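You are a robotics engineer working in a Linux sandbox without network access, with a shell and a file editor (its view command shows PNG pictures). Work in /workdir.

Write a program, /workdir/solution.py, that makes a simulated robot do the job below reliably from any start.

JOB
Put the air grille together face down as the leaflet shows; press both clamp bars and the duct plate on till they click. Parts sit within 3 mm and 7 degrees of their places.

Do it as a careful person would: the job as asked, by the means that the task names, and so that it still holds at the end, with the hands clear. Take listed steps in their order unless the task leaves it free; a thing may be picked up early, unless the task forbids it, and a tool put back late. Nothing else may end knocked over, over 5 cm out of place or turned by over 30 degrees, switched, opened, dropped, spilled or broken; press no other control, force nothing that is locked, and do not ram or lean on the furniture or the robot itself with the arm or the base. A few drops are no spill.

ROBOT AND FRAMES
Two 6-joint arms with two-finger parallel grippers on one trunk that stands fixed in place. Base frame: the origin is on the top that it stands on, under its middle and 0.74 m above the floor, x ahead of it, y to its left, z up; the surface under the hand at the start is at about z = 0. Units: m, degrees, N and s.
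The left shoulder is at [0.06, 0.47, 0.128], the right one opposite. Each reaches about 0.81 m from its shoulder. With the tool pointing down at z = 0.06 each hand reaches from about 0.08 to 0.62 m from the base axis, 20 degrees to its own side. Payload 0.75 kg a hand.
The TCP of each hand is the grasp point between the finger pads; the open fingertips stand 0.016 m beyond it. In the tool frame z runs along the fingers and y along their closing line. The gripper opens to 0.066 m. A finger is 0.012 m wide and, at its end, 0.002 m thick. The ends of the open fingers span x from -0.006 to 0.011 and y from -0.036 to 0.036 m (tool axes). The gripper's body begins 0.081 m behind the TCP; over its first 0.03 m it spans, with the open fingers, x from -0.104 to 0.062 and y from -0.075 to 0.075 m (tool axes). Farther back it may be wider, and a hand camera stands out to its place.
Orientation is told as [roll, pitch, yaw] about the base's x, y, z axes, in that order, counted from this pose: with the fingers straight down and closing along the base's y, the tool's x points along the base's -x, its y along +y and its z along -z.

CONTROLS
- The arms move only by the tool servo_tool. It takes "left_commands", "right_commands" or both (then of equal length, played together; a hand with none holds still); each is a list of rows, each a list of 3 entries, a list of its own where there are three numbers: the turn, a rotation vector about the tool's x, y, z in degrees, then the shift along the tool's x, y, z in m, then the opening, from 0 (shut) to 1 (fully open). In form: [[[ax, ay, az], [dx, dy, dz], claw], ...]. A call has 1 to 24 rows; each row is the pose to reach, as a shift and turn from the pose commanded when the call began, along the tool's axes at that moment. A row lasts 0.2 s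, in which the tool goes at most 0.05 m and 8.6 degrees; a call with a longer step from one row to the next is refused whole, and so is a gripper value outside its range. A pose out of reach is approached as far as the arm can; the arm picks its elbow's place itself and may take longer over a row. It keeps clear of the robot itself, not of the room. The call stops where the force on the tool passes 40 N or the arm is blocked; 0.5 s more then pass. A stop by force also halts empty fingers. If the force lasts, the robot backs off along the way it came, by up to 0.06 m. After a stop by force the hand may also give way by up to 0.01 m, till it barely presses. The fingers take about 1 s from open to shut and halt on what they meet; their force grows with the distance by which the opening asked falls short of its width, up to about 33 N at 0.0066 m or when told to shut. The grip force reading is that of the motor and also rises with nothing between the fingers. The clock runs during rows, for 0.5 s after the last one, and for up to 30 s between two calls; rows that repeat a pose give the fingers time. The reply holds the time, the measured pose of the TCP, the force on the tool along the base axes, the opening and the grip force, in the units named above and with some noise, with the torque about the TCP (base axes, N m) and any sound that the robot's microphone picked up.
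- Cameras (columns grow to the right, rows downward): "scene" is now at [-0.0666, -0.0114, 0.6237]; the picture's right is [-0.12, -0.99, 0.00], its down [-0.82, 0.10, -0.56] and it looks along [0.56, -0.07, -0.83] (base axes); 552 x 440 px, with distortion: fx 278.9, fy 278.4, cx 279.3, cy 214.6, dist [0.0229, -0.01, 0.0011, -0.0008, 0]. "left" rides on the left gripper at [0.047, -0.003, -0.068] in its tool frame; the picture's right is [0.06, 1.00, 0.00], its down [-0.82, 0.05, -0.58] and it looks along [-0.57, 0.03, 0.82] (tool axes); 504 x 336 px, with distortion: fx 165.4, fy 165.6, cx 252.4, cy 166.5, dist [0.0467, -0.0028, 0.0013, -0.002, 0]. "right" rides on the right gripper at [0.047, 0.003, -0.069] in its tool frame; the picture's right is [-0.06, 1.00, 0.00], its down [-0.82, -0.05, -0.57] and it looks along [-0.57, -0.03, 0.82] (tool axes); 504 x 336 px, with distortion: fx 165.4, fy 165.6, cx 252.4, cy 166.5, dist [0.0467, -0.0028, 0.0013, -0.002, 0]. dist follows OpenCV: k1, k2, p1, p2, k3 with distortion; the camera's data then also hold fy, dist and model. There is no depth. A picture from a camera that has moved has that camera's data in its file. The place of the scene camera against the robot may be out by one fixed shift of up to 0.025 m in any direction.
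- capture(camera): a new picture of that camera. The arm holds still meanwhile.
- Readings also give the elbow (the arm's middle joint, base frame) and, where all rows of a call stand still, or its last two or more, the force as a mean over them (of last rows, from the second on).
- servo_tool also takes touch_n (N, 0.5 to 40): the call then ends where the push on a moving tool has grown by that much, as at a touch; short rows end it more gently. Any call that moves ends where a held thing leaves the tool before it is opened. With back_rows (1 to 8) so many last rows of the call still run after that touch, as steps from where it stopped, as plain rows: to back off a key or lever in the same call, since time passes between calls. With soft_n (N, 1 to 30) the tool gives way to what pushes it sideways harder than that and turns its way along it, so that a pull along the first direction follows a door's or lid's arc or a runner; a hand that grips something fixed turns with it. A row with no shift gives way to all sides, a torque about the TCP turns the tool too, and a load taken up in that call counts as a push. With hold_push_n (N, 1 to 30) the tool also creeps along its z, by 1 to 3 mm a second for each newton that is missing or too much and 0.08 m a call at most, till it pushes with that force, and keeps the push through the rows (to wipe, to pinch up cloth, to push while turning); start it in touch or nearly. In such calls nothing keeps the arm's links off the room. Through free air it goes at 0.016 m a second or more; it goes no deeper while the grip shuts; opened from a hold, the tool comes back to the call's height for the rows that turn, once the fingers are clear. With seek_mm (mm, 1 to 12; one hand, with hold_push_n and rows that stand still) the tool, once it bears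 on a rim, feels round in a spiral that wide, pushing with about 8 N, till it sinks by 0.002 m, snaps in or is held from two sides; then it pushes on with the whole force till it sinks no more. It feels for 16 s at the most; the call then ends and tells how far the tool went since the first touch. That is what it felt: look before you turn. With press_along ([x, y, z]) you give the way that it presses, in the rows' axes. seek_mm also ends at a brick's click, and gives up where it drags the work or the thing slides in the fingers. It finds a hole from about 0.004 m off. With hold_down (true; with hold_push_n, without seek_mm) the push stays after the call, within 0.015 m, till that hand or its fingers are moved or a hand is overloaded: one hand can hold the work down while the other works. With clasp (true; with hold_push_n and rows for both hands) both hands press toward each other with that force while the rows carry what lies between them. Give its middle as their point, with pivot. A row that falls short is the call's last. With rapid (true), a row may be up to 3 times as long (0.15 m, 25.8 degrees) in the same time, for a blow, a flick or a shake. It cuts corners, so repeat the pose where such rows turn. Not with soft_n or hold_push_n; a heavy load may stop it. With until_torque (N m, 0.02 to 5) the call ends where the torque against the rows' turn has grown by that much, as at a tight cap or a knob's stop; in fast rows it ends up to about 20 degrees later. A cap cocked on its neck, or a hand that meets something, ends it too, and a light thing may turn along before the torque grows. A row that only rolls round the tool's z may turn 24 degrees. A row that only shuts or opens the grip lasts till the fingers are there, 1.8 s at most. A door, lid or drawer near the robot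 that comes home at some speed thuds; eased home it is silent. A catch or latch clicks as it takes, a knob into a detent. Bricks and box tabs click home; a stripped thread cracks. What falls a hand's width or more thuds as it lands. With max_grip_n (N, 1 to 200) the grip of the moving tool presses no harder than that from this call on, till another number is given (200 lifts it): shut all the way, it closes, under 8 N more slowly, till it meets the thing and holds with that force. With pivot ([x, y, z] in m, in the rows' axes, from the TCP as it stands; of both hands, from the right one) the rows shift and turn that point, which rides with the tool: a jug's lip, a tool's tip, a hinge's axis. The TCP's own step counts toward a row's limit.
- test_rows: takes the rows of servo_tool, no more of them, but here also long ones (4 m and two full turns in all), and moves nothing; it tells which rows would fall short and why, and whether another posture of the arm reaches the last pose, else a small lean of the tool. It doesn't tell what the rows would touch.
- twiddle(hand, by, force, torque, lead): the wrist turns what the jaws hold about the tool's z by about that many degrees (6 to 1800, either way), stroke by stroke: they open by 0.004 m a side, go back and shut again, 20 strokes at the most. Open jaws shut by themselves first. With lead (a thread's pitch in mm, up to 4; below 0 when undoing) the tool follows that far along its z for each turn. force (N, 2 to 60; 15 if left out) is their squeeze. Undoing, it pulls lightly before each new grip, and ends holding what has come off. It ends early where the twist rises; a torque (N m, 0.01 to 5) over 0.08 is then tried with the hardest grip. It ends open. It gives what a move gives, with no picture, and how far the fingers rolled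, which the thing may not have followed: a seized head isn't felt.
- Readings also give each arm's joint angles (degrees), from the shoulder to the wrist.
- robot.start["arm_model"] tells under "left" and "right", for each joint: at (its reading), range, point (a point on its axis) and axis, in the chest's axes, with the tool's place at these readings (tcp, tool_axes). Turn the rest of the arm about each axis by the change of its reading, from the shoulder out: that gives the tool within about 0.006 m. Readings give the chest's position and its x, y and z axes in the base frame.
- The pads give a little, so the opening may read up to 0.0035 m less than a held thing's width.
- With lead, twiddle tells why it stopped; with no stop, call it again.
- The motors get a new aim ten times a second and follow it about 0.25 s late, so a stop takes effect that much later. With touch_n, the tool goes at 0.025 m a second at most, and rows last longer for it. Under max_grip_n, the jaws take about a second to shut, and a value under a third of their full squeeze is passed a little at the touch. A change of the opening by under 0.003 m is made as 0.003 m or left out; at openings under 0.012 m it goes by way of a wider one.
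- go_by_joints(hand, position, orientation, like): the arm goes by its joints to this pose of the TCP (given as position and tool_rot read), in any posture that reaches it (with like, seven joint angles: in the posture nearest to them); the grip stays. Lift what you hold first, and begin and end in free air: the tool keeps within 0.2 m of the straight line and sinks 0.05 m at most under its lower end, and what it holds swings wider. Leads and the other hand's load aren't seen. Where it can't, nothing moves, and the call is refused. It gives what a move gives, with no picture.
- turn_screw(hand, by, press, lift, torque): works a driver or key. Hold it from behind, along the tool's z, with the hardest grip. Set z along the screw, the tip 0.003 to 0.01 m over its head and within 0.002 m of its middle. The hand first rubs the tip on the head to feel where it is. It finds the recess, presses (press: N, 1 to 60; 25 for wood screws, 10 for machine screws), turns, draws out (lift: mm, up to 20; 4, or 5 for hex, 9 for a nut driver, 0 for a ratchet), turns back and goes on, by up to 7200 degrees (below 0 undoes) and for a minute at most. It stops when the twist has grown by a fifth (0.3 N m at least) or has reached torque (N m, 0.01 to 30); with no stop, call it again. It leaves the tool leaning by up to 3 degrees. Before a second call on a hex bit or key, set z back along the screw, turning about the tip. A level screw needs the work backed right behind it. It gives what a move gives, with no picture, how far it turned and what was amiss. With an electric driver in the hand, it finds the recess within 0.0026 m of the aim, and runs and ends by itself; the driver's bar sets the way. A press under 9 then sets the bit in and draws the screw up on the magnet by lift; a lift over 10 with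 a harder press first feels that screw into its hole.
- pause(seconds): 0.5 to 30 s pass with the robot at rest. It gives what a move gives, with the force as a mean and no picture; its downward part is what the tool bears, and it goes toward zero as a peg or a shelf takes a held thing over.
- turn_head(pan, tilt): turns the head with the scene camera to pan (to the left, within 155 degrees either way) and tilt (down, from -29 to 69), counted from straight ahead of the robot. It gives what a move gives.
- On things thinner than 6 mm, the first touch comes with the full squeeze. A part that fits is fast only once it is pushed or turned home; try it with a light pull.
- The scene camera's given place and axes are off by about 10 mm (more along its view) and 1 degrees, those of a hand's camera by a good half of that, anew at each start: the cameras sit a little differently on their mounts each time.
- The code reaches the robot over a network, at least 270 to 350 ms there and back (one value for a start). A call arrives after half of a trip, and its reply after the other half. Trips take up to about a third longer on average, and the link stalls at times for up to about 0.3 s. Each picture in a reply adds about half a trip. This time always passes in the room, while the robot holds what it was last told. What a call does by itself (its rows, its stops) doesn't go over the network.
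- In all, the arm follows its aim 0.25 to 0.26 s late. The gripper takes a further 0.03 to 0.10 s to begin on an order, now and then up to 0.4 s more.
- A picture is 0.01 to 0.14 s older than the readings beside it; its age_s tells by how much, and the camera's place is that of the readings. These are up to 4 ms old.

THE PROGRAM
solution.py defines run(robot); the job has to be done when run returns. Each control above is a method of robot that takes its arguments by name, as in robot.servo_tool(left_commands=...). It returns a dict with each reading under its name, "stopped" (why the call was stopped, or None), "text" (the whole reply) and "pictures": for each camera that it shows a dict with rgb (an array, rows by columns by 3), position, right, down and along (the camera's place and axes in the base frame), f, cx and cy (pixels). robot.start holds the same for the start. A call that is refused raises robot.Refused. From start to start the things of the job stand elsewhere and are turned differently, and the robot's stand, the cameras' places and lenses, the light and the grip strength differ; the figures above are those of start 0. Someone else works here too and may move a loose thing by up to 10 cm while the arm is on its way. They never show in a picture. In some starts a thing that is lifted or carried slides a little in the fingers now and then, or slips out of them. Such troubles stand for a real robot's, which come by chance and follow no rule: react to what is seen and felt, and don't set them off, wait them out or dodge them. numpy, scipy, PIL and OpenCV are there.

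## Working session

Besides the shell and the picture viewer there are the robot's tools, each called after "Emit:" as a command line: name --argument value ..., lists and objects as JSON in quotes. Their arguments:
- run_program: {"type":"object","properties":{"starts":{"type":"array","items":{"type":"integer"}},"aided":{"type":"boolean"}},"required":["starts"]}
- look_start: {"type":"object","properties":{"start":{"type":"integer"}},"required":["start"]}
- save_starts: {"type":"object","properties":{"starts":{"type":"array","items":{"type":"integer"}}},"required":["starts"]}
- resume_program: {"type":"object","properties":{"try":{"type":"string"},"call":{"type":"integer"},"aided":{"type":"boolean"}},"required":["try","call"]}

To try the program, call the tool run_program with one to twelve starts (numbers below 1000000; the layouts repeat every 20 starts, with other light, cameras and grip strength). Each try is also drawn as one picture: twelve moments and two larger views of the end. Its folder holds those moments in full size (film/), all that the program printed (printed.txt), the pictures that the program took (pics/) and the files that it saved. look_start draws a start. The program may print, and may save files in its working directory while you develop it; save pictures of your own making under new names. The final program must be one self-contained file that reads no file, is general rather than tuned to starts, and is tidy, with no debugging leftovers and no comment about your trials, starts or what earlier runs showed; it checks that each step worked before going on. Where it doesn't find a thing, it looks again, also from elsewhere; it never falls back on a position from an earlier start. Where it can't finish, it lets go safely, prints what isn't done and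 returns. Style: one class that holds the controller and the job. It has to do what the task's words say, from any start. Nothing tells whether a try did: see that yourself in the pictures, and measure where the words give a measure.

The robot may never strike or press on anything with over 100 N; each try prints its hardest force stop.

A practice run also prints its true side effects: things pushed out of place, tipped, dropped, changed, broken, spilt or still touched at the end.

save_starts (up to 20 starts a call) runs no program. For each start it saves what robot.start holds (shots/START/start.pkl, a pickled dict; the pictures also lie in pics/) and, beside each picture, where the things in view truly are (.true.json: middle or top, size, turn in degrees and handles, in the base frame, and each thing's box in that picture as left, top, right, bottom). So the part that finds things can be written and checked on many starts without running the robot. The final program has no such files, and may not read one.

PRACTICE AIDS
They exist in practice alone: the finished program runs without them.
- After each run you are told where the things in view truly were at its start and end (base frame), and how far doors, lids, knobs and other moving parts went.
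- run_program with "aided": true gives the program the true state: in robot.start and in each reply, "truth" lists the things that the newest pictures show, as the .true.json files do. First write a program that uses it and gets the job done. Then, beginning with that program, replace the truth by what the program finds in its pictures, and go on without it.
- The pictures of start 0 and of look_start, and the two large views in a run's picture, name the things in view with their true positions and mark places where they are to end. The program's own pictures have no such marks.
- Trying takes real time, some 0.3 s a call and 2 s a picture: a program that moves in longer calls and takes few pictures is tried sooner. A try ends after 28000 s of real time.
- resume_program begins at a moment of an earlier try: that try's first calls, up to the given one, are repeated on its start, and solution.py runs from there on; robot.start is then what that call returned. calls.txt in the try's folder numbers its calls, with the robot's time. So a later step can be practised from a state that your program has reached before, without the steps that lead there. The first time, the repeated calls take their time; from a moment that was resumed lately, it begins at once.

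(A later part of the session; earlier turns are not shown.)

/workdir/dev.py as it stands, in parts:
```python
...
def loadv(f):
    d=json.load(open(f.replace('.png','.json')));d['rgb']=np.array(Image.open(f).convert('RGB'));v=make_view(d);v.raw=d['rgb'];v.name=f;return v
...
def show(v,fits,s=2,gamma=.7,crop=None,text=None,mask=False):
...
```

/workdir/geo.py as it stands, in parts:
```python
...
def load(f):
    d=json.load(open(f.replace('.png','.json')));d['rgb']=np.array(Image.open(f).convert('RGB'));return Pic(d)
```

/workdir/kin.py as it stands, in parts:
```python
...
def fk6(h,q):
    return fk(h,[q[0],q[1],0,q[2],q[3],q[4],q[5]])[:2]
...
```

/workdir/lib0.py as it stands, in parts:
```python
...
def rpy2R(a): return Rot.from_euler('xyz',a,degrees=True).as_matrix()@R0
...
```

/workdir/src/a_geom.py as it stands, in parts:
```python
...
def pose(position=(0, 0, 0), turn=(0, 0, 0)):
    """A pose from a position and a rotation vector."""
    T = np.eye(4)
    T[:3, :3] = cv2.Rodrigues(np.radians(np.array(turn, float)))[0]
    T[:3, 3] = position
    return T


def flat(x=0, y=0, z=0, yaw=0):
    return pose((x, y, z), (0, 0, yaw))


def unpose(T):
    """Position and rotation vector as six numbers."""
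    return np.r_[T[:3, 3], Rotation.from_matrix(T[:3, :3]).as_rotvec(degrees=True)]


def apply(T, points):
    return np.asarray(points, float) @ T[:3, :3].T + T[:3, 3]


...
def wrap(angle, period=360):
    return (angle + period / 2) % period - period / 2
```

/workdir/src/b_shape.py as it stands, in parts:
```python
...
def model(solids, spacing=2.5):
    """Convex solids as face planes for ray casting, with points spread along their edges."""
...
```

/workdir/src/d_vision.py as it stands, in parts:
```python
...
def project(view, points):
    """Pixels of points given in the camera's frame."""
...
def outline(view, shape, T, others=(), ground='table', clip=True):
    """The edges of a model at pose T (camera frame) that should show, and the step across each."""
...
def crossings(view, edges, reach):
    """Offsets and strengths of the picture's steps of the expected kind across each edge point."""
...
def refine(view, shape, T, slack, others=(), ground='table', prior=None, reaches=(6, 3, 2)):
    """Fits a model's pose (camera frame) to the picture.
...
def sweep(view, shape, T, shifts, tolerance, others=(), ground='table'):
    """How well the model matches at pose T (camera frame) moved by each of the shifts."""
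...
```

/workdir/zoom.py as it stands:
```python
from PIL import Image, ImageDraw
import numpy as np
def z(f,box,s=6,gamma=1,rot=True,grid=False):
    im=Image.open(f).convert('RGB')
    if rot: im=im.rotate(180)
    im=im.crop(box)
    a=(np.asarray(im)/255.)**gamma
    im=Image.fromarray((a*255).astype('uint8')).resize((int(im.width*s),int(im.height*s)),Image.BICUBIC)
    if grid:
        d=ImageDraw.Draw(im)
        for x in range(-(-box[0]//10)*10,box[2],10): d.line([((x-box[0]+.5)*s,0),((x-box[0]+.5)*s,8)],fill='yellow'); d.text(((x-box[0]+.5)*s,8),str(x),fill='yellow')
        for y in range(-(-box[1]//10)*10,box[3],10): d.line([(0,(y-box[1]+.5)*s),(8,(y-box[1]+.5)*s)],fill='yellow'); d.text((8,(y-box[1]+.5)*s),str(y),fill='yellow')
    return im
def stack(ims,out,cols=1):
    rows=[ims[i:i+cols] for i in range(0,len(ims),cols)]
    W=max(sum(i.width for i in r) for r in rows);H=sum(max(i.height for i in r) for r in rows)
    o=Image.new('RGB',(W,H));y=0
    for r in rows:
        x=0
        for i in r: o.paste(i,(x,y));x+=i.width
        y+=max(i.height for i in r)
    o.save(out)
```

View /workdir/v/a.png

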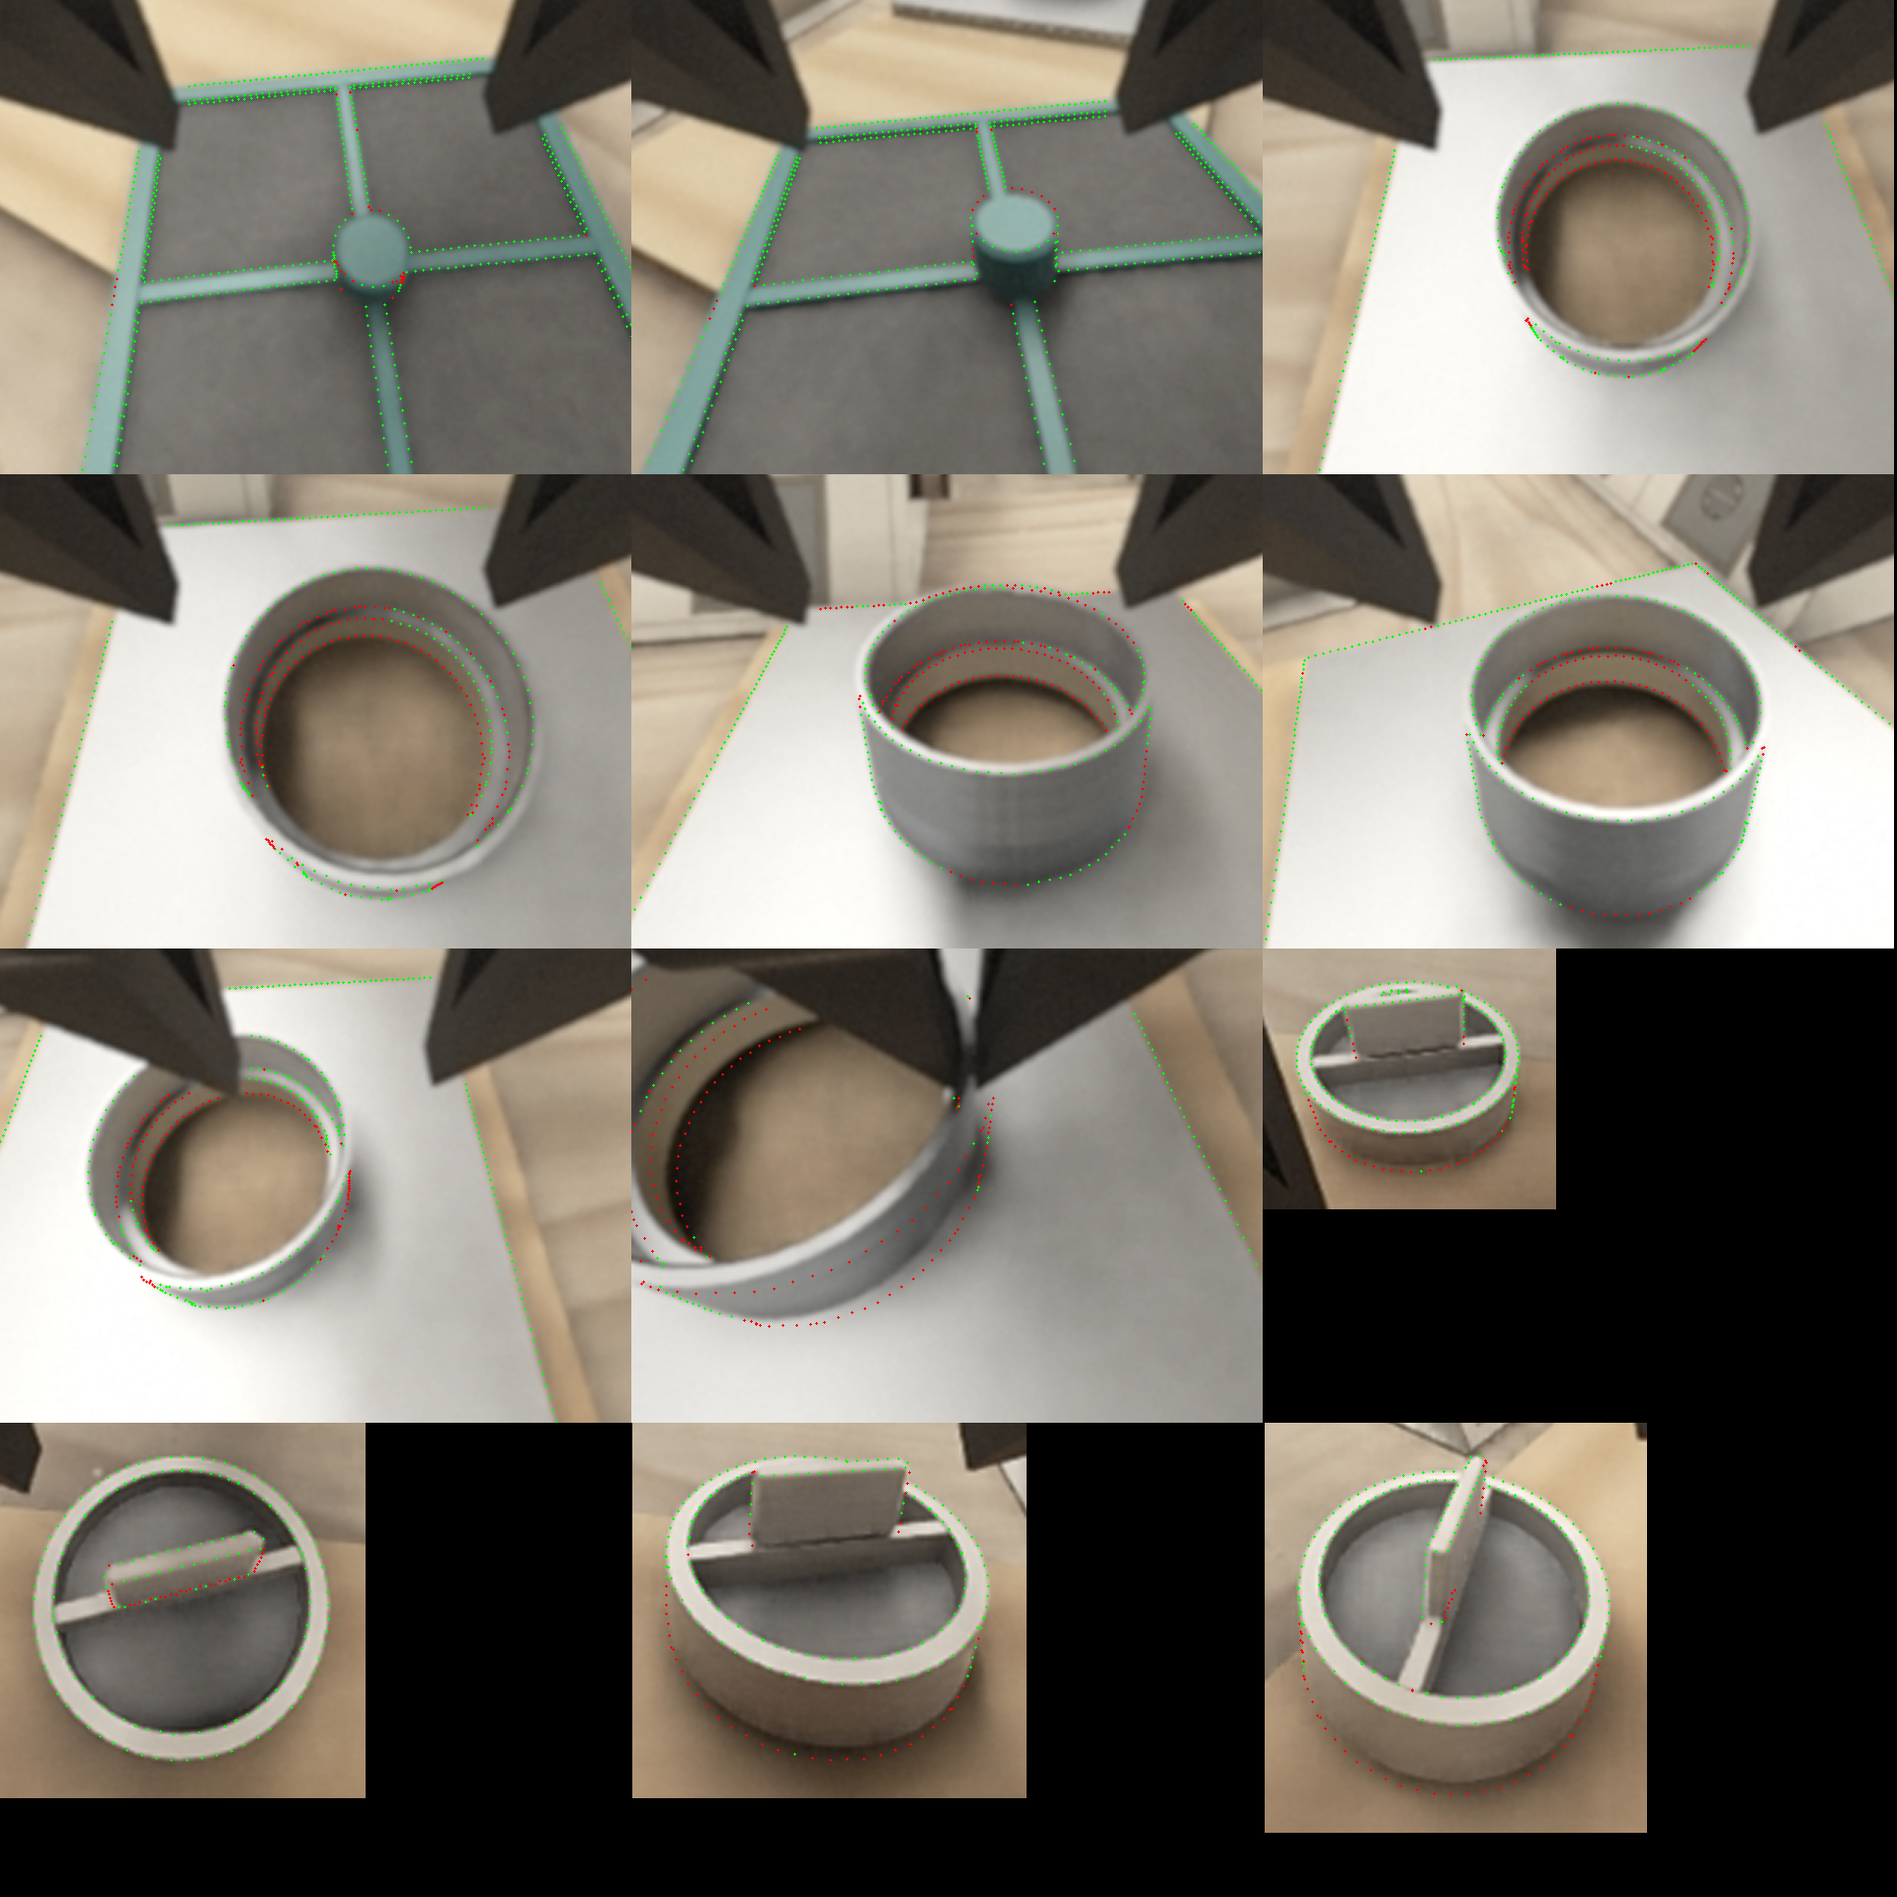

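```bash
cd /workdir && cat > m7.py <<'E'
from dev import *
PAINT['finger']=(35,33,30)
def fingers(p,w=66.1):
    z0,z1=16,-10
    c=[(x,w/2+y,z0) for x in(p['xf'],p['xn']) for y in(p['yi'],p['yo'])]+[(x,w/2+y,z1) for x in(p['Xf'],p['Xn']) for y in(p['Yi'],p['Yo'])]
    c=np.array(c,float);return [(c,'finger'),(c*[1,-1,1],'finger')]
def mount(h):
    s=1 if h=='left' else -1
    T=np.eye(4);ax=np.array([[.06*s,1,0],[-.82,.05*s,-.575],[-.574,.0345*s,.8185]]).T
    T[:3,:3]=Rotation.from_matrix(ax).as_matrix();T[:3,3]=(47,-3*s,-68.8);return T
par=dict(xf=-6,xn=6,yi=0,yo=2,Xf=-7,Xn=13,Yi=1,Yo=12)
if __name__=='__main__':
  ims=[]
  for s in range(6):
    for h in('left','right'):
        v=loadv(f'shots/{s}/pics/000_{h}.png');T=inv(mount(h));sh=model(fingers(par))
        e=outline(v,sh,T)
        ims.append(show(v,[e.pixels],s=2,crop=(130,110,370,270),text=f'{s} {h}'))
  stack(ims,'v/a.png',4)
E
python3 m7.py; python3 - <<'E'
import pickle,numpy as np
from lib0 import *
L=pickle.load(open('/workdir/runs/005_start0/log.pkl','rb'));last=None
for tag,r,c in L:
    if tag=='move': last=r
    elif tag.startswith('cap') and tag!='cap scene':
        h=tag[4:];R=rpy2R(last[h+'_tool_rot']);p=r['pictures'][h]
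        print(h,np.round(R.T@(np.array(p['position'])-last[h+'_position'])*1000,1),np.round(R.T@p['along'],3),np.round(R.T@p['right'],3),p['position'],last[h+'_tool_rot'])
E
```

```text
left [ 47.   -2.4 -68.8] [-0.573  0.034  0.819] [ 0.06   0.998 -0.   ] [0.2633 0.267  0.1691] [0.0, -0.5, 0.0]
left [ 46.7  -2.6 -68.8] [-0.573  0.035  0.819] [ 0.059  0.998 -0.001] [0.2105 0.2177 0.1435] [-0.2, -0.8, -0.1]
left [ 47.1  -2.3 -68.5] [-0.574  0.033  0.818] [0.059 0.998 0.001] [0.2529 0.28   0.1404] [0.3, 0.4, -79.8]
left [ 47.2  -2.7 -68.7] [-0.574  0.032  0.818] [0.058 0.998 0.001] [0.4312 0.2801 0.1424] [0.1, 0.3, -79.8]
left [ 46.8  -2.4 -68.6] [-0.573  0.034  0.819] [0.059 0.998 0.   ] [0.4075 0.2649 0.1369] [0.6, 0.5, -0.7]
left [ 47.   -2.4 -68.5] [-0.574  0.035  0.818] [ 0.06   0.998 -0.001] [0.5034 0.2974 0.1504] [0.2, 0.3, 0.2]
left [ 46.8  -2.3 -68.3] [-0.574  0.032  0.818] [0.057 0.998 0.001] [0.4428 0.3008 0.1059] [0.4, -34.3, 0.1]
left [ 46.9  -2.3 -68.6] [-0.573  0.035  0.819] [ 0.06   0.998 -0.   ] [0.4878 0.3757 0.1199] [-0.6, -29.9, -59.6]
left [ 47.   -2.4 -68.6] [-0.573  0.033  0.819] [0.059 0.998 0.001] [0.3269 0.074  0.2145] [0.5, 0.7, -84.3]
left [ 47.2  -2.6 -68.7] [-0.574  0.034  0.818] [ 0.059  0.998 -0.   ] [0.332  0.0583 0.1594] [0.7, 0.2, -83.9]
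left [ 47.2  -2.8 -68.7] [-0.573  0.034  0.819] [0.06  0.998 0.001] [0.3238 0.0787 0.1263] [-0.1, -18.5, -84.0]
left [ 47.1  -2.5 -68.8] [-0.573  0.033  0.819] [0.059 0.998 0.   ] [0.3566 0.0619 0.1256] [0.1, -23.8, -83.9]
left [ 47.1  -2.5 -68.5] [-0.574  0.033  0.818] [0.059 0.998 0.001] [0.2813 0.06   0.1175] [0.2, -23.6, -84.3]
left [ 46.7  -2.9 -68.6] [-0.574  0.034  0.818] [ 0.059  0.998 -0.   ] [0.2959 0.0139 0.1635] [0.7, -0.5, 5.5]
left [ 46.8  -2.6 -68.8] [-0.573  0.035  0.819] [ 0.059  0.998 -0.001] [0.3012 0.061  0.1462] [1.3, -0.2, 6.2]
left [ 46.7  -2.6 -68.6] [-0.573  0.035  0.819] [ 0.059  0.998 -0.001] [0.3135 0.0595 0.1262] [1.2, -19.9, 5.7]
left [ 46.7  -2.4 -68.6] [-0.573  0.033  0.819] [0.059 0.998 0.001] [0.2363 0.1189 0.1567] [1.0, -29.4, -45.0]
right [ 48.2   2.6 -69.2] [-0.573 -0.033  0.819] [-0.06   0.998 -0.002] [ 0.2007 -0.3061  0.1711] [0.5, -1.0, 29.8]
right [ 47.7   2.4 -69.5] [-0.574 -0.035  0.818] [-0.061  0.998  0.   ] [ 0.1642 -0.3296  0.1221] [0.6, -25.5, 29.6]
right [ 47.7   2.1 -69.4] [-0.574 -0.035  0.818] [-0.061  0.998 -0.   ] [ 0.4386 -0.2227  0.1956] [0.5, 0.2, 0.7]
right [ 47.9   1.9 -69.2] [-0.573 -0.034  0.819] [-0.061  0.998 -0.001] [ 0.4491 -0.2206  0.1711] [0.9, -0.6, 0.2]
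right [ 47.6   1.6 -69.5] [-0.575 -0.035  0.817] [-0.062  0.998 -0.001] [ 0.3869 -0.2234  0.1367] [0.0, -29.0, 0.0]
right [ 47.8   3.2 -69.7] [-0.574 -0.034  0.818] [-0.061  0.998 -0.001] [ 0.4467 -0.3081  0.1472] [0.7, -25.4, 69.9]
right [ 47.6   3.8 -69.3] [-0.574 -0.034  0.818] [-0.06   0.998 -0.   ] [ 0.3354 -0.0454  0.1575] [-0.2, -9.9, 96.6]
```

View /workdir/v/a.png

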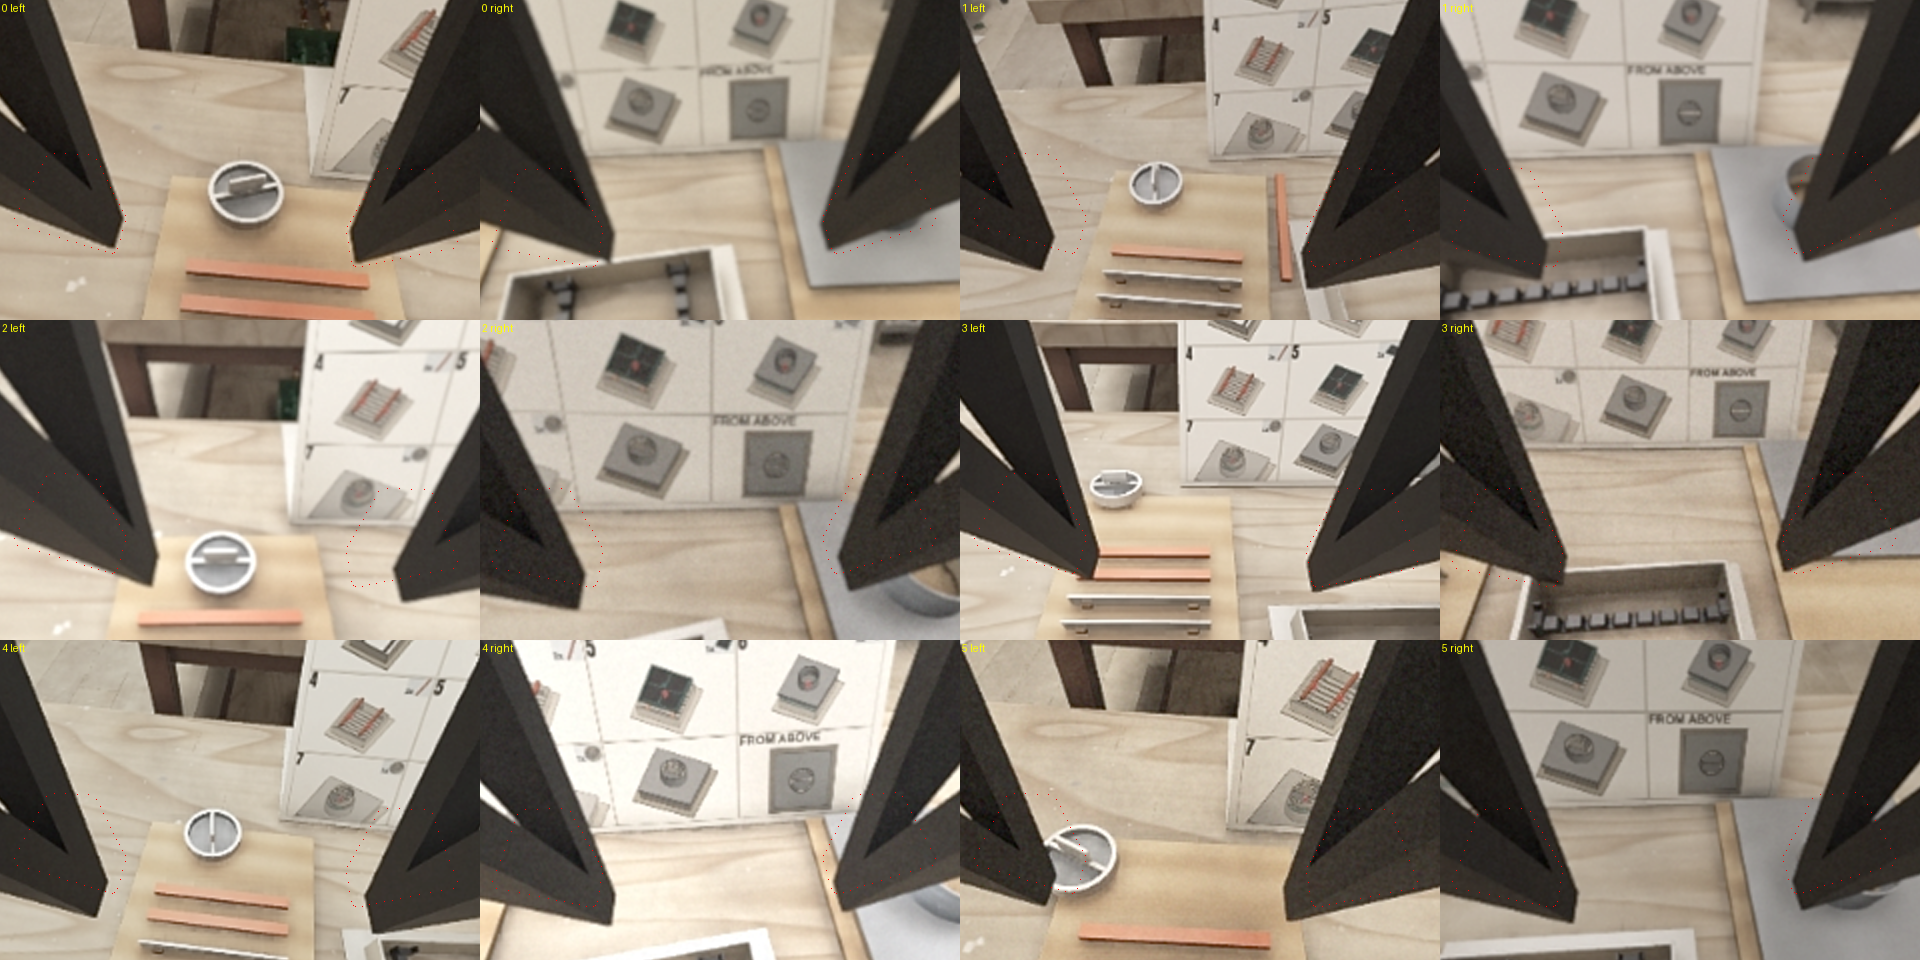

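```bash
cd /workdir && cat > m8.py <<'E'
from m7 import *
par=dict(xf=-6,xn=6,yi=0,yo=1,Xf=-7,Xn=10,Yi=1,Yo=10)
def findtips(v,sh,h):
    T=inv(mount(h));g=np.arange(-21,22,1.5);S=np.array([(x,y,z) for x in g for y in g for z in np.arange(-21,22,3)])
    sc=sweep(v,sh,T,S,2);k=sc.argmax()
    return refine(v,sh,pose(S[k])@T,(9,9,9,.7,.7,.7),reaches=(8,5,3,2)),sc[k]
views=[];sh=model(fingers(par),1);hs=[]
for s in range(20):
    for h in('left','right'):
        v=loadv(f'shots/{s}/pics/000_{h}.png');r,sc=findtips(v,sh,h);views.append([v,r.pose]);hs.append(h)
from scipy.optimize import least_squares
# joint fit with priors on the mounts
names=list(par)
for R in (5,3,2,1.5):
    sh=model(fingers(par),1);obs=[];V0=np.concatenate([c for c,_ in fingers(par)])
    ij=[];o=0
    for corners,_ in sh.solids:
        planes = ConvexHull(corners).equations
        planes = planes[np.unique(planes.round(5) + 0.0, axis=0, return_index=True)[1]]
        on = (abs(corners @ planes[:, :3].T + planes[:, 3]) < 1e-4).astype(int)
        for i,j in np.argwhere(np.triu(on@on.T==2,1)):
            c=max(1,int(norm(corners[j]-corners[i])/1));ij+=[(i+o,j+o,(k+.5)/c) for k in range(c)]
        o+=len(corners)
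    ij=np.array(ij);I,J,t=ij[:,0].astype(int),ij[:,1].astype(int),ij[:,2:]
    for v,T in views:
        e=outline(v,sh,T);off,st=crossings(v,e,R);w=st*np.exp(-(off/R)**2);k=w.argmax(1);r=np.arange(len(k));ok=(st[r,k]>.8)&(e.points[:,2]>-9.9)&(e.weight>.2)
        obs.append((e.index[ok],e.across[ok],(e.pixels+e.across*off[r,k][:,None])[ok]))
    nf=len(names)
    def res(x):
        p=dict(zip(names,x));V=np.concatenate([c for c,_ in fingers(p)]);P=V[I]*(1-t)+V[J]*t
        out=[[(p['xf']+p['xn'])*3,(p['xn']-p['xf']-12)*.2,p['yi']*1,(p['Yi']-1)*.2]]
        for i,(h,(v,T),(idx,n,u)) in enumerate(zip(hs,views,obs)):
            d=x[nf+6*i:][:6];C=mount(h)@pose(d[:3],d[3:]);q=((project(v,apply(inv(C),P[idx]))-u)*n).sum(1)
            out+=[np.sign(q)*np.sqrt(np.log1p((q/.4)**2))*.5,d/[6,6,6,.6,.6,.6]]
        return np.concatenate(out)
    x0=np.r_[[par[k] for k in names],np.concatenate([unpose(inv(mount(h))@inv(T)) for h,(v,T) in zip(hs,views)])]
    r=least_squares(res,x0,max_nfev=8);par=dict(zip(names,r.x));D=r.x[nf:].reshape(-1,6)
    for h,vw,d in zip(hs,views,D): vw[1]=inv(mount(h)@pose(d[:3],d[3:]))
    print(R,r.cost,{k:round(float(x),2) for k,x in par.items()})
print(D);print(D.mean(0),D.std(0))
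sh=model(fingers(par),1)
stack([show(v,[refine(v,sh,T,(.01,)*6,reaches=(2,))],s=3,crop=(150,130,350,220)) for v,T in views[:18]],'v/a.png',3)
E
time python3 m8.py
```

```text
5 284.4541209805366 {'xf': -5.04, 'xn': 5.25, 'yi': 0.21, 'yo': 1.33, 'Xf': -12.29, 'Xn': 10.59, 'Yi': 2.47, 'Yo': 11.88}
3 204.21423984772056 {'xf': -4.97, 'xn': 5.19, 'yi': 0.26, 'yo': 1.21, 'Xf': -13.4, 'Xn': 10.62, 'Yi': 2.34, 'Yo': 11.77}
2 166.78992111142952 {'xf': -4.96, 'xn': 5.18, 'yi': 0.28, 'yo': 1.23, 'Xf': -13.4, 'Xn': 10.62, 'Yi': 2.33, 'Yo': 11.76}
1.5 145.0915416265602 {'xf': -4.97, 'xn': 5.19, 'yi': 0.28, 'yo': 1.2, 'Xf': -13.48, 'Xn': 10.62, 'Yi': 2.37, 'Yo': 11.75}
[[-0.48 -0.05  1.28  0.26  0.32 -0.2 ]
 [ 1.1   1.28 -8.71  0.07  0.18 -0.19]
 [-5.38  4.17  9.47 -0.14  0.31 -0.58]
 [-0.45  2.82  8.85  0.32 -0.16  0.71]
 [10.38  3.72  3.68 -0.25  0.44  0.05]
 [-0.27  3.32 11.07 -0.55 -0.06  0.72]
 [ 2.44  3.74 -7.95 -0.15 -0.02  0.11]
 [-0.49  1.08 -7.07 -0.33  0.01  0.15]
 [-0.25  4.4  12.66 -0.35  0.12 -0.11]
 [ 3.02  6.56 -2.91 -0.17  0.19  0.29]
 [-7.73  4.75  1.53  0.13  0.08 -0.29]
 [ 3.34  6.15 -4.27 -0.2   0.19  0.06]
 [-4.37  4.89 -1.33 -0.32  0.16 -0.26]
 [-1.83  6.26 -8.37  0.15  0.12  0.42]
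 [ 0.99  5.21  1.8  -0.14  0.01  0.2 ]
 [-3.45 -1.04  5.05 -0.05 -0.29  0.38]
 [-1.36  1.1  12.71 -0.01  0.16 -0.09]
 [-0.19  1.59  0.71  0.19 -0.07 -0.29]
 [ 0.08  0.46 -4.1   0.1   0.1   0.1 ]
 [-4.25  6.03  1.74 -0.61 -0.35  0.19]
 [ 1.22  5.48  5.22 -0.1   0.16 -0.09]
 [ 0.42  5.17  3.06  0.31 -0.    0.29]
 [ 4.61 -1.26  1.04 -0.34  0.23  0.41]
 [-0.58  7.19  3.52 -0.33 -0.25  0.88]
 [-3.7   5.67  4.57  0.11  0.12  0.05]
 [ 8.18  3.62 -2.1   0.22  0.2   0.44]
 [ 3.    4.78 -0.55  0.17  0.24  0.51]
 [ 0.99  0.95 -9.25 -0.16  0.09 -0.08]
 [ 0.37 -0.83  6.79  0.19 -0.03  0.11]
 [-1.17  3.31 -9.77  0.07 -0.1   0.11]
 [-6.26  2.85 -7.01 -0.12 -0.23  0.04]
 [-3.72 -0.73  8.23  0.29 -0.44 -0.58]
 [-3.76  0.82  7.45 -0.04  0.2   0.05]
 [-3.17  4.79 -0.72  0.03  0.06 -0.16]
 [-4.14  3.82  0.61 -0.11  0.09 -0.35]
 [-2.31  7.72 10.12 -0.44 -0.14 -0.24]
 [-7.61  4.99  6.14  0.14  0.06  0.02]
 [ 1.79  8.71  2.44 -0.38 -0.06 -0.6 ]
 [-5.62  1.04 -7.33 -0.16 -0.06 -0.85]
 [ 2.2   6.73  1.92 -0.03  0.04  0.3 ]]
[-0.71  3.53  1.26 -0.07  0.04  0.04] [3.78 2.58 6.29 0.24 0.18 0.37]
real	1m4.901s
user	1m11.116s
sys	0m1.362s
```

View /workdir/v/a.png

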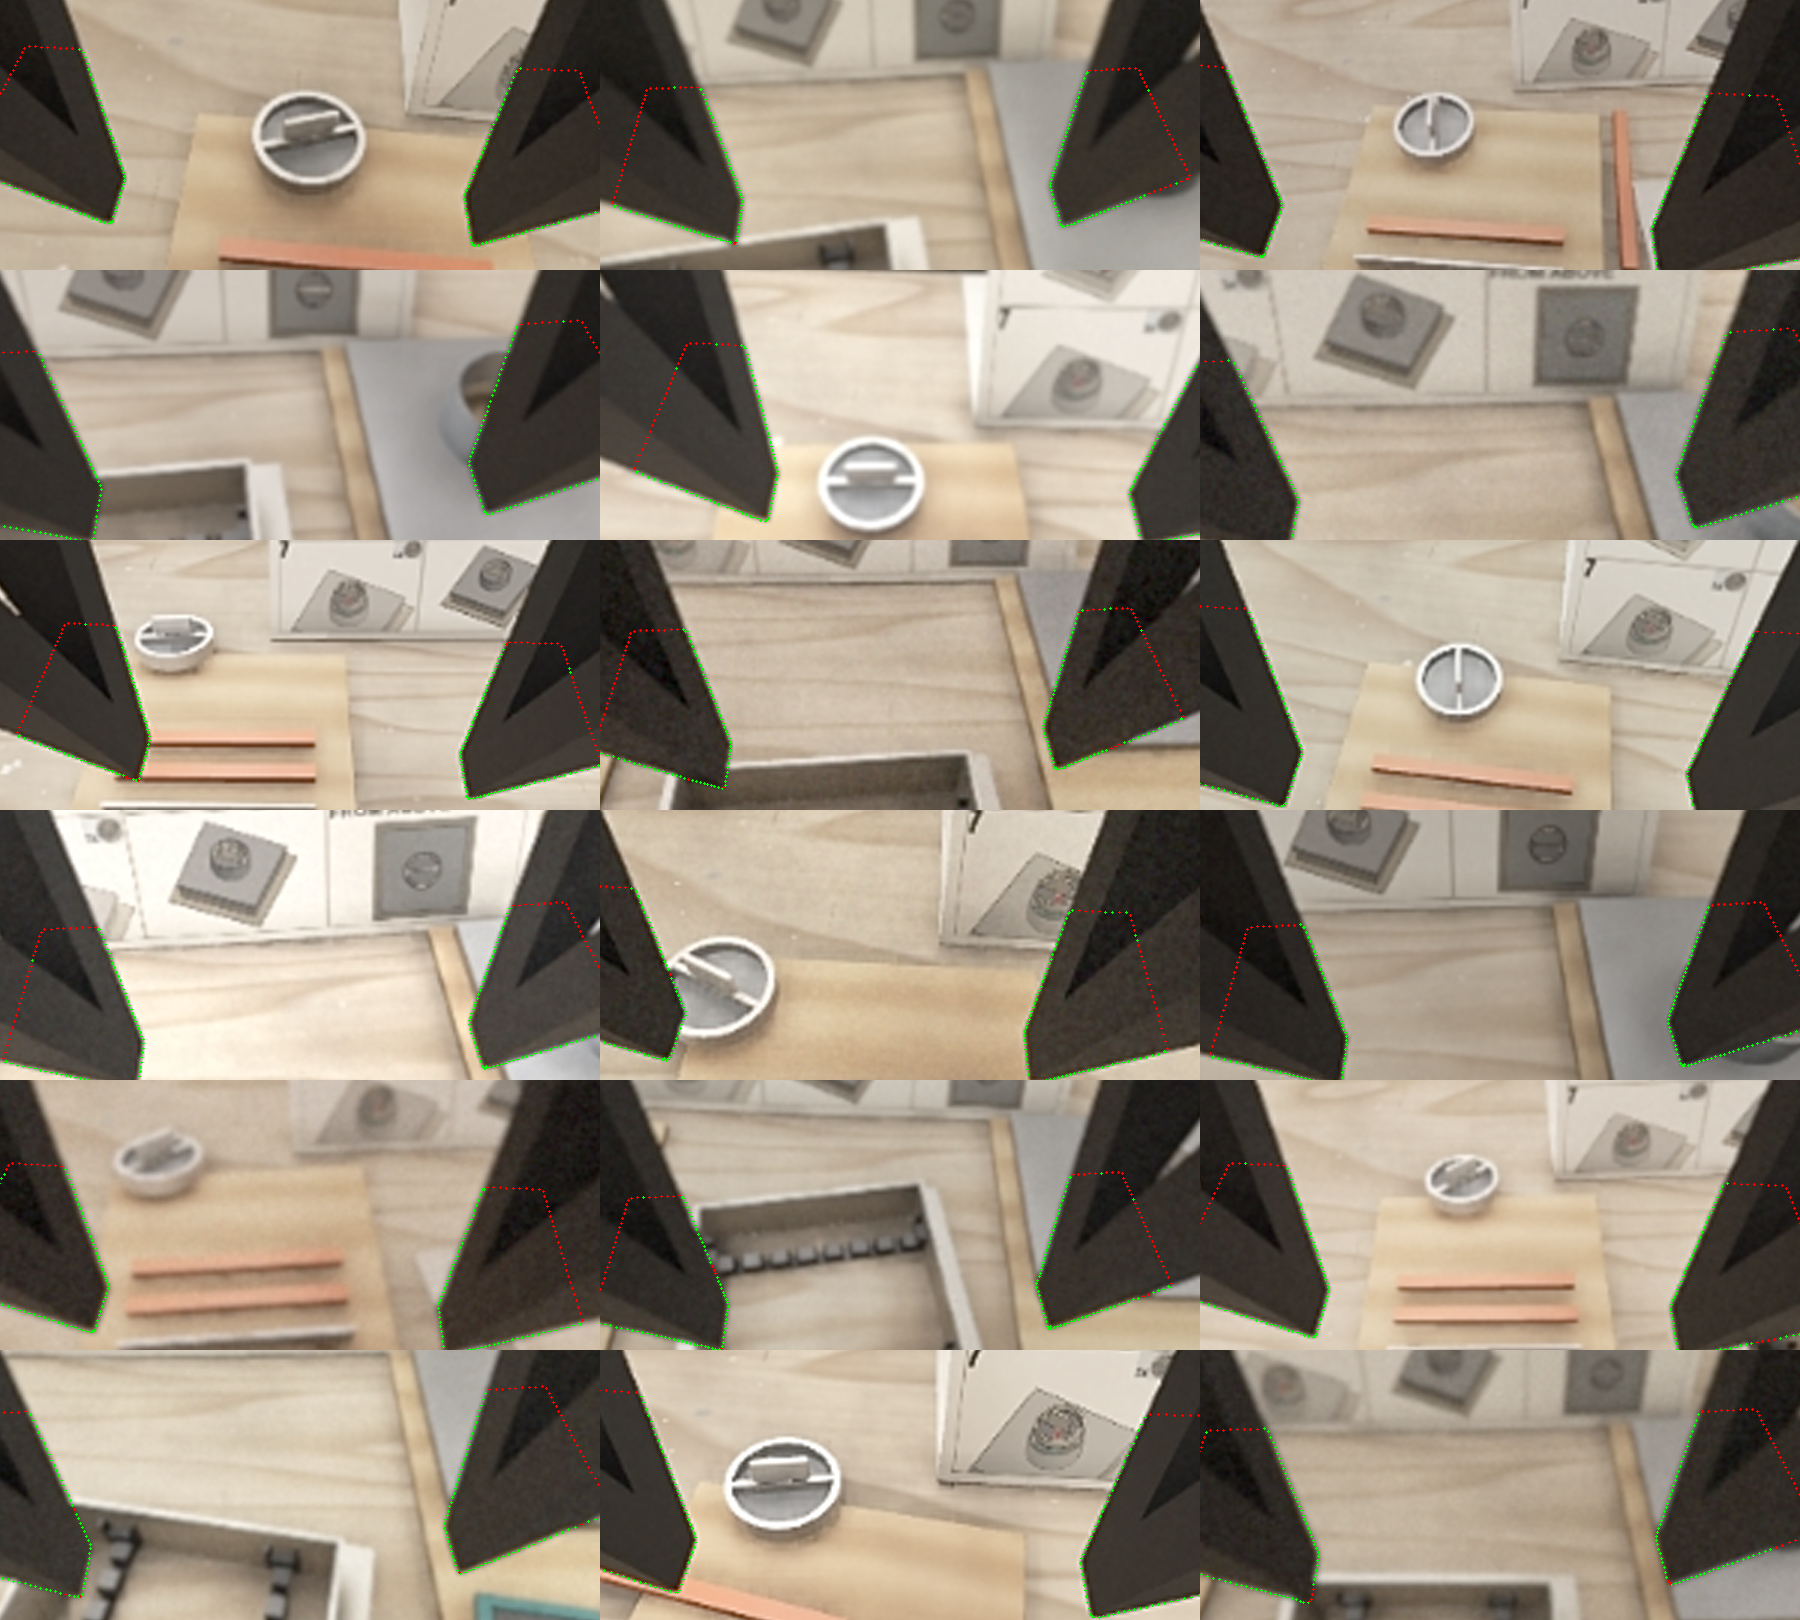

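```bash
cd /workdir
cat > src/e_arm.py <<'E'

# ---------------------------------------------------------------- the arms

SIDE = dict(left=1, right=-1)
DOWN = pose(turn=(0, 180, 0))
UPPER_ARM, FOREARM, HAND = np.array([60, 0, 300]), 300, 199.7
OPEN = 66.0


def shoulder(hand):
    return np.array([60, 470 * SIDE[hand], 128])


def tool_pose(hand, joints):
    waist, lift, elbow, roll, wrist, spin = joints
    s = -SIDE[hand]
    return (flat(*shoulder(hand), s * waist) @ pose(turn=(0, lift, 0)) @ pose(UPPER_ARM, (0, elbow - 90, 0))
            @ pose((FOREARM, 0, 0), (s * roll, 0, 0)) @ pose(turn=(0, wrist, 0))
            @ pose((HAND, 0, 0), (s * spin, 0, 0)) @ pose(turn=(0, 90, 0)))


def stretch(hand, T):
    """Distance from the shoulder to the wrist with the tool at T."""
    return norm(T[:3, 3] - HAND * T[:3, 2] - shoulder(hand))


def joint_angles(hand, T):
    wrist = T[:3, 3] - HAND * T[:3, 2] - shoulder(hand)
    upper, kink = norm(UPPER_ARM), np.arctan2(UPPER_ARM[0], UPPER_ARM[2])
    bend = np.arccos(np.clip((wrist @ wrist - upper ** 2 - FOREARM ** 2) / (2 * upper * FOREARM), -1, 1))
    lift = (np.arctan2(norm(wrist[:2]), wrist[2]) - kink
            - np.arctan2(FOREARM * np.sin(bend), upper + FOREARM * np.cos(bend)))
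    waist, lift, elbow = np.degrees([np.arctan2(wrist[1], wrist[0]), lift, bend + kink])
    rest = inv(flat(yaw=waist) @ pose(turn=(0, lift + elbow - 90, 0))) @ T @ pose(turn=(0, -90, 0))
    roll, pitch, spin = Rotation.from_matrix(rest[:3, :3]).as_euler('XYX', degrees=True)
    s = -SIDE[hand]
    return np.array([s * waist, lift, elbow, s * roll, pitch, s * spin])


def hand_at(position, yaw, lean=0):
    """The tool pointing down with its camera looking along `yaw`, its fingers leaning that way."""
    return flat(*position, yaw) @ pose(turn=(0, -lean, 0)) @ DOWN


def between(A, B, share):
    step = unpose(inv(A) @ B) * share
    return A @ pose(step[:3], step[3:])

E
cat > x_collect.py <<'E'
import pickle
class X:
    def __init__(s,robot):
        s.r=robot;s.log=[];s.take(robot.start);s.aim={h:s.read[h].copy() for h in SIDE};s.g={h:66 for h in SIDE}
    def take(s,r):
        s.last=r;s.read={}
        for h in SIDE:
            T=np.eye(4);T[:3,:3]=Rotation.from_euler('xyz',r[h+'_tool_rot'],degrees=True).as_matrix();T=T@DOWN;T[:3,3]=1000*np.array(r[h+'_position']);s.read[h]=T
    def absolute(s,h,T):
        rpy=Rotation.from_matrix((T@DOWN)[:3,:3]).as_euler('xyz',degrees=True)
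        r=s.r.go_by_joints(hand=h,position=list(T[:3,3]/1000),orientation=list(rpy));s.take(r);s.aim[h]=T
        s.log.append(('abs',h,T,s.read[h],{k:v for k,v in r.items() if k!='pictures'}))
    def go(s,h,T,g=None,hold=0,step=40,**kw):
        if g is not None: s.g[h]=g
        A=s.aim[h];d=unpose(inv(A)@T);n=int(max(1,np.ceil(max(norm(d[:3])/step,norm(d[3:])/8))))
        if n+hold>24: s.go(h,between(A,T,.5),step=step);return s.go(h,T,hold=hold,step=step,**kw)
        rows=[[list(d[3:]*min(1,k/n)),list(d[:3]*min(1,k/n)/1000),s.g[h]/66] for k in range(1,n+1+hold)]
        r=s.r.servo_tool(**{h+'_commands':rows},**kw);s.take(r);s.aim[h]=T
        s.log.append(('go',h,T,s.read[h],{k:v for k,v in r.items() if k!='pictures'}))
        if r['stopped'] or 'reach' in r['text'] or 'posture' in r['text']: print('!!',r['text'])
    def cap(s,c,tag):
        r=s.r.capture(camera=c);s.log.append(('cap',c,tag,s.read.get(c),s.last.get(c+'_grip_width'),r['pictures'][c],r.get('truth')))
def run(robot):
    x=X(robot);th=robot.start['truth'];rng=np.random.default_rng(1)
    g=lambda n:sorted([t for t in th if t['name']==n],key=lambda t:t['centre'][0])
    c=lambda t:np.array(t['centre'])*1000
    x.absolute('right',hand_at((300,-380,230),20));x.absolute('left',hand_at((280,380,230),-20));x.cap('scene','all')
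    def jig(h,T,n=4):
        for k in range(n):
            q=joint_angles(h,T)+rng.choice([-1,1],6)*rng.uniform(.8,1.6,6)*[.6,1,.8,.6,.6,1]
            x.go(h,pose((0,0,20))@tool_pose(h,q))
    def look(h,p,yaw,tag,lean=0,gr=None):
        T=hand_at(p,yaw,lean)
        while stretch(h,T)>592:
            d=(shoulder(h)-T[:3,3])*[1,1,0];T=pose(3*d/norm(d))@T
        x.go(h,T,g=gr,hold=3 if gr else 0);x.cap(h,tag);return T
    S=g('grille slat')
    T=look('left',c(S[0])+[0,-20,130],-90,'rack');jig('left',T,2)
    T=look('left',c(S[0])+[0,30,60],-90,'slat0',gr=18);jig('left',T,3)
    T=look('left',c(S[5])+[0,30,62],-90,'slat5');jig('left',T,3)
    b=g('clamp bar')[1];a=wrap(b['yaw']+90+60,180)-60
    T=look('left',c(b)+[-30*np.cos(np.radians(a)),-30*np.sin(np.radians(a)),75],a,'bar',gr=66)
    b=g('draught shutter')[0];T=look('left',c(b)+[0,0,85],wrap(b['yaw']+30,180)-30,'shutter');jig('left',T,3)
    F=g('grille frame')[0];a=wrap(F['yaw']+45,180)-45;W=flat(*c(F)[:2],0,a)
    x.go('left',hand_at((330,200,170),-45))
    T=look('left',apply(W,(0,0,150)),a,'frame')
    T=look('left',apply(W,(-30,0,95)),a,'frame',gr=4)
    for d in([15,0,0],[-15,0,0],[0,15,0],[0,-15,0]):
        d=np.array(d,float);u=(T[:3,3]-shoulder('left'))*[1,1,0];u/=norm(u);d=u*min(d[0],0)+np.array([-u[1],u[0],0])*d[1]+[0,0,max(d[0],0)*2]
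        x.go('left',pose(d)@T);x.go('left',T);x.cap('left','frame')
    jig('left',pose((-10,10,0))@T,4)
    a2=wrap(a+90+45,180)-45
    T=look('left',apply(flat(*c(F)[:2],0,a2),(-30,0,100)),a2,'frame')
    d=wrap(a+45+45,90)-45
    look('left',apply(flat(*c(F)[:2],0,d),(-140,0,130)),d,'watch',lean=40,gr=66)
    x.go('left',hand_at((280,380,230),-20))
    b=g('filter cassette')[0];T=look('right',c(b)+[0,0,110],45,'cassette');jig('right',T,3)
    look('right',c(b)+[0,0,65],45,'cassette',lean=15)
    x.go('right',hand_at((330,-250,190),30))
    b=g('duct plate')[0];T=look('right',c(b)+[0,0,120],20,'plate');jig('right',T,3)
    look('right',c(b)+[15,-36,75],20,'plate',lean=15,gr=20)
    x.go('right',hand_at((330,-200,190),50),g=66)
    T=look('right',apply(W,(0,0,130)),60,'frame',lean=15);jig('right',pose((-10,-10,0))@T,3)
    x.go('right',hand_at((300,-380,230),20))
    pickle.dump(x.log,open('log.pkl','wb'))
E
cat src/a_geom.py src/e_arm.py x_collect.py > solution.py; python3 - <<'E'
from dev import *
import kin
q=np.array([30,10,80,5,85,-20.])
for h in SIDE:
    T=tool_pose(h,q);p,R=kin.fk6(h,q);print(abs(T[:3,3]-p*1000).max(),abs(T[:3,:3]-R).max(),joint_angles(h,T))
E
```

```text
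5.684341886080802e-14 2.220446049250313e-16 [ 30.  10.  80.   5.  85. -20.]
5.684341886080802e-14 2.220446049250313e-16 [ 30.  10.  80.   5.  85. -20.]
```

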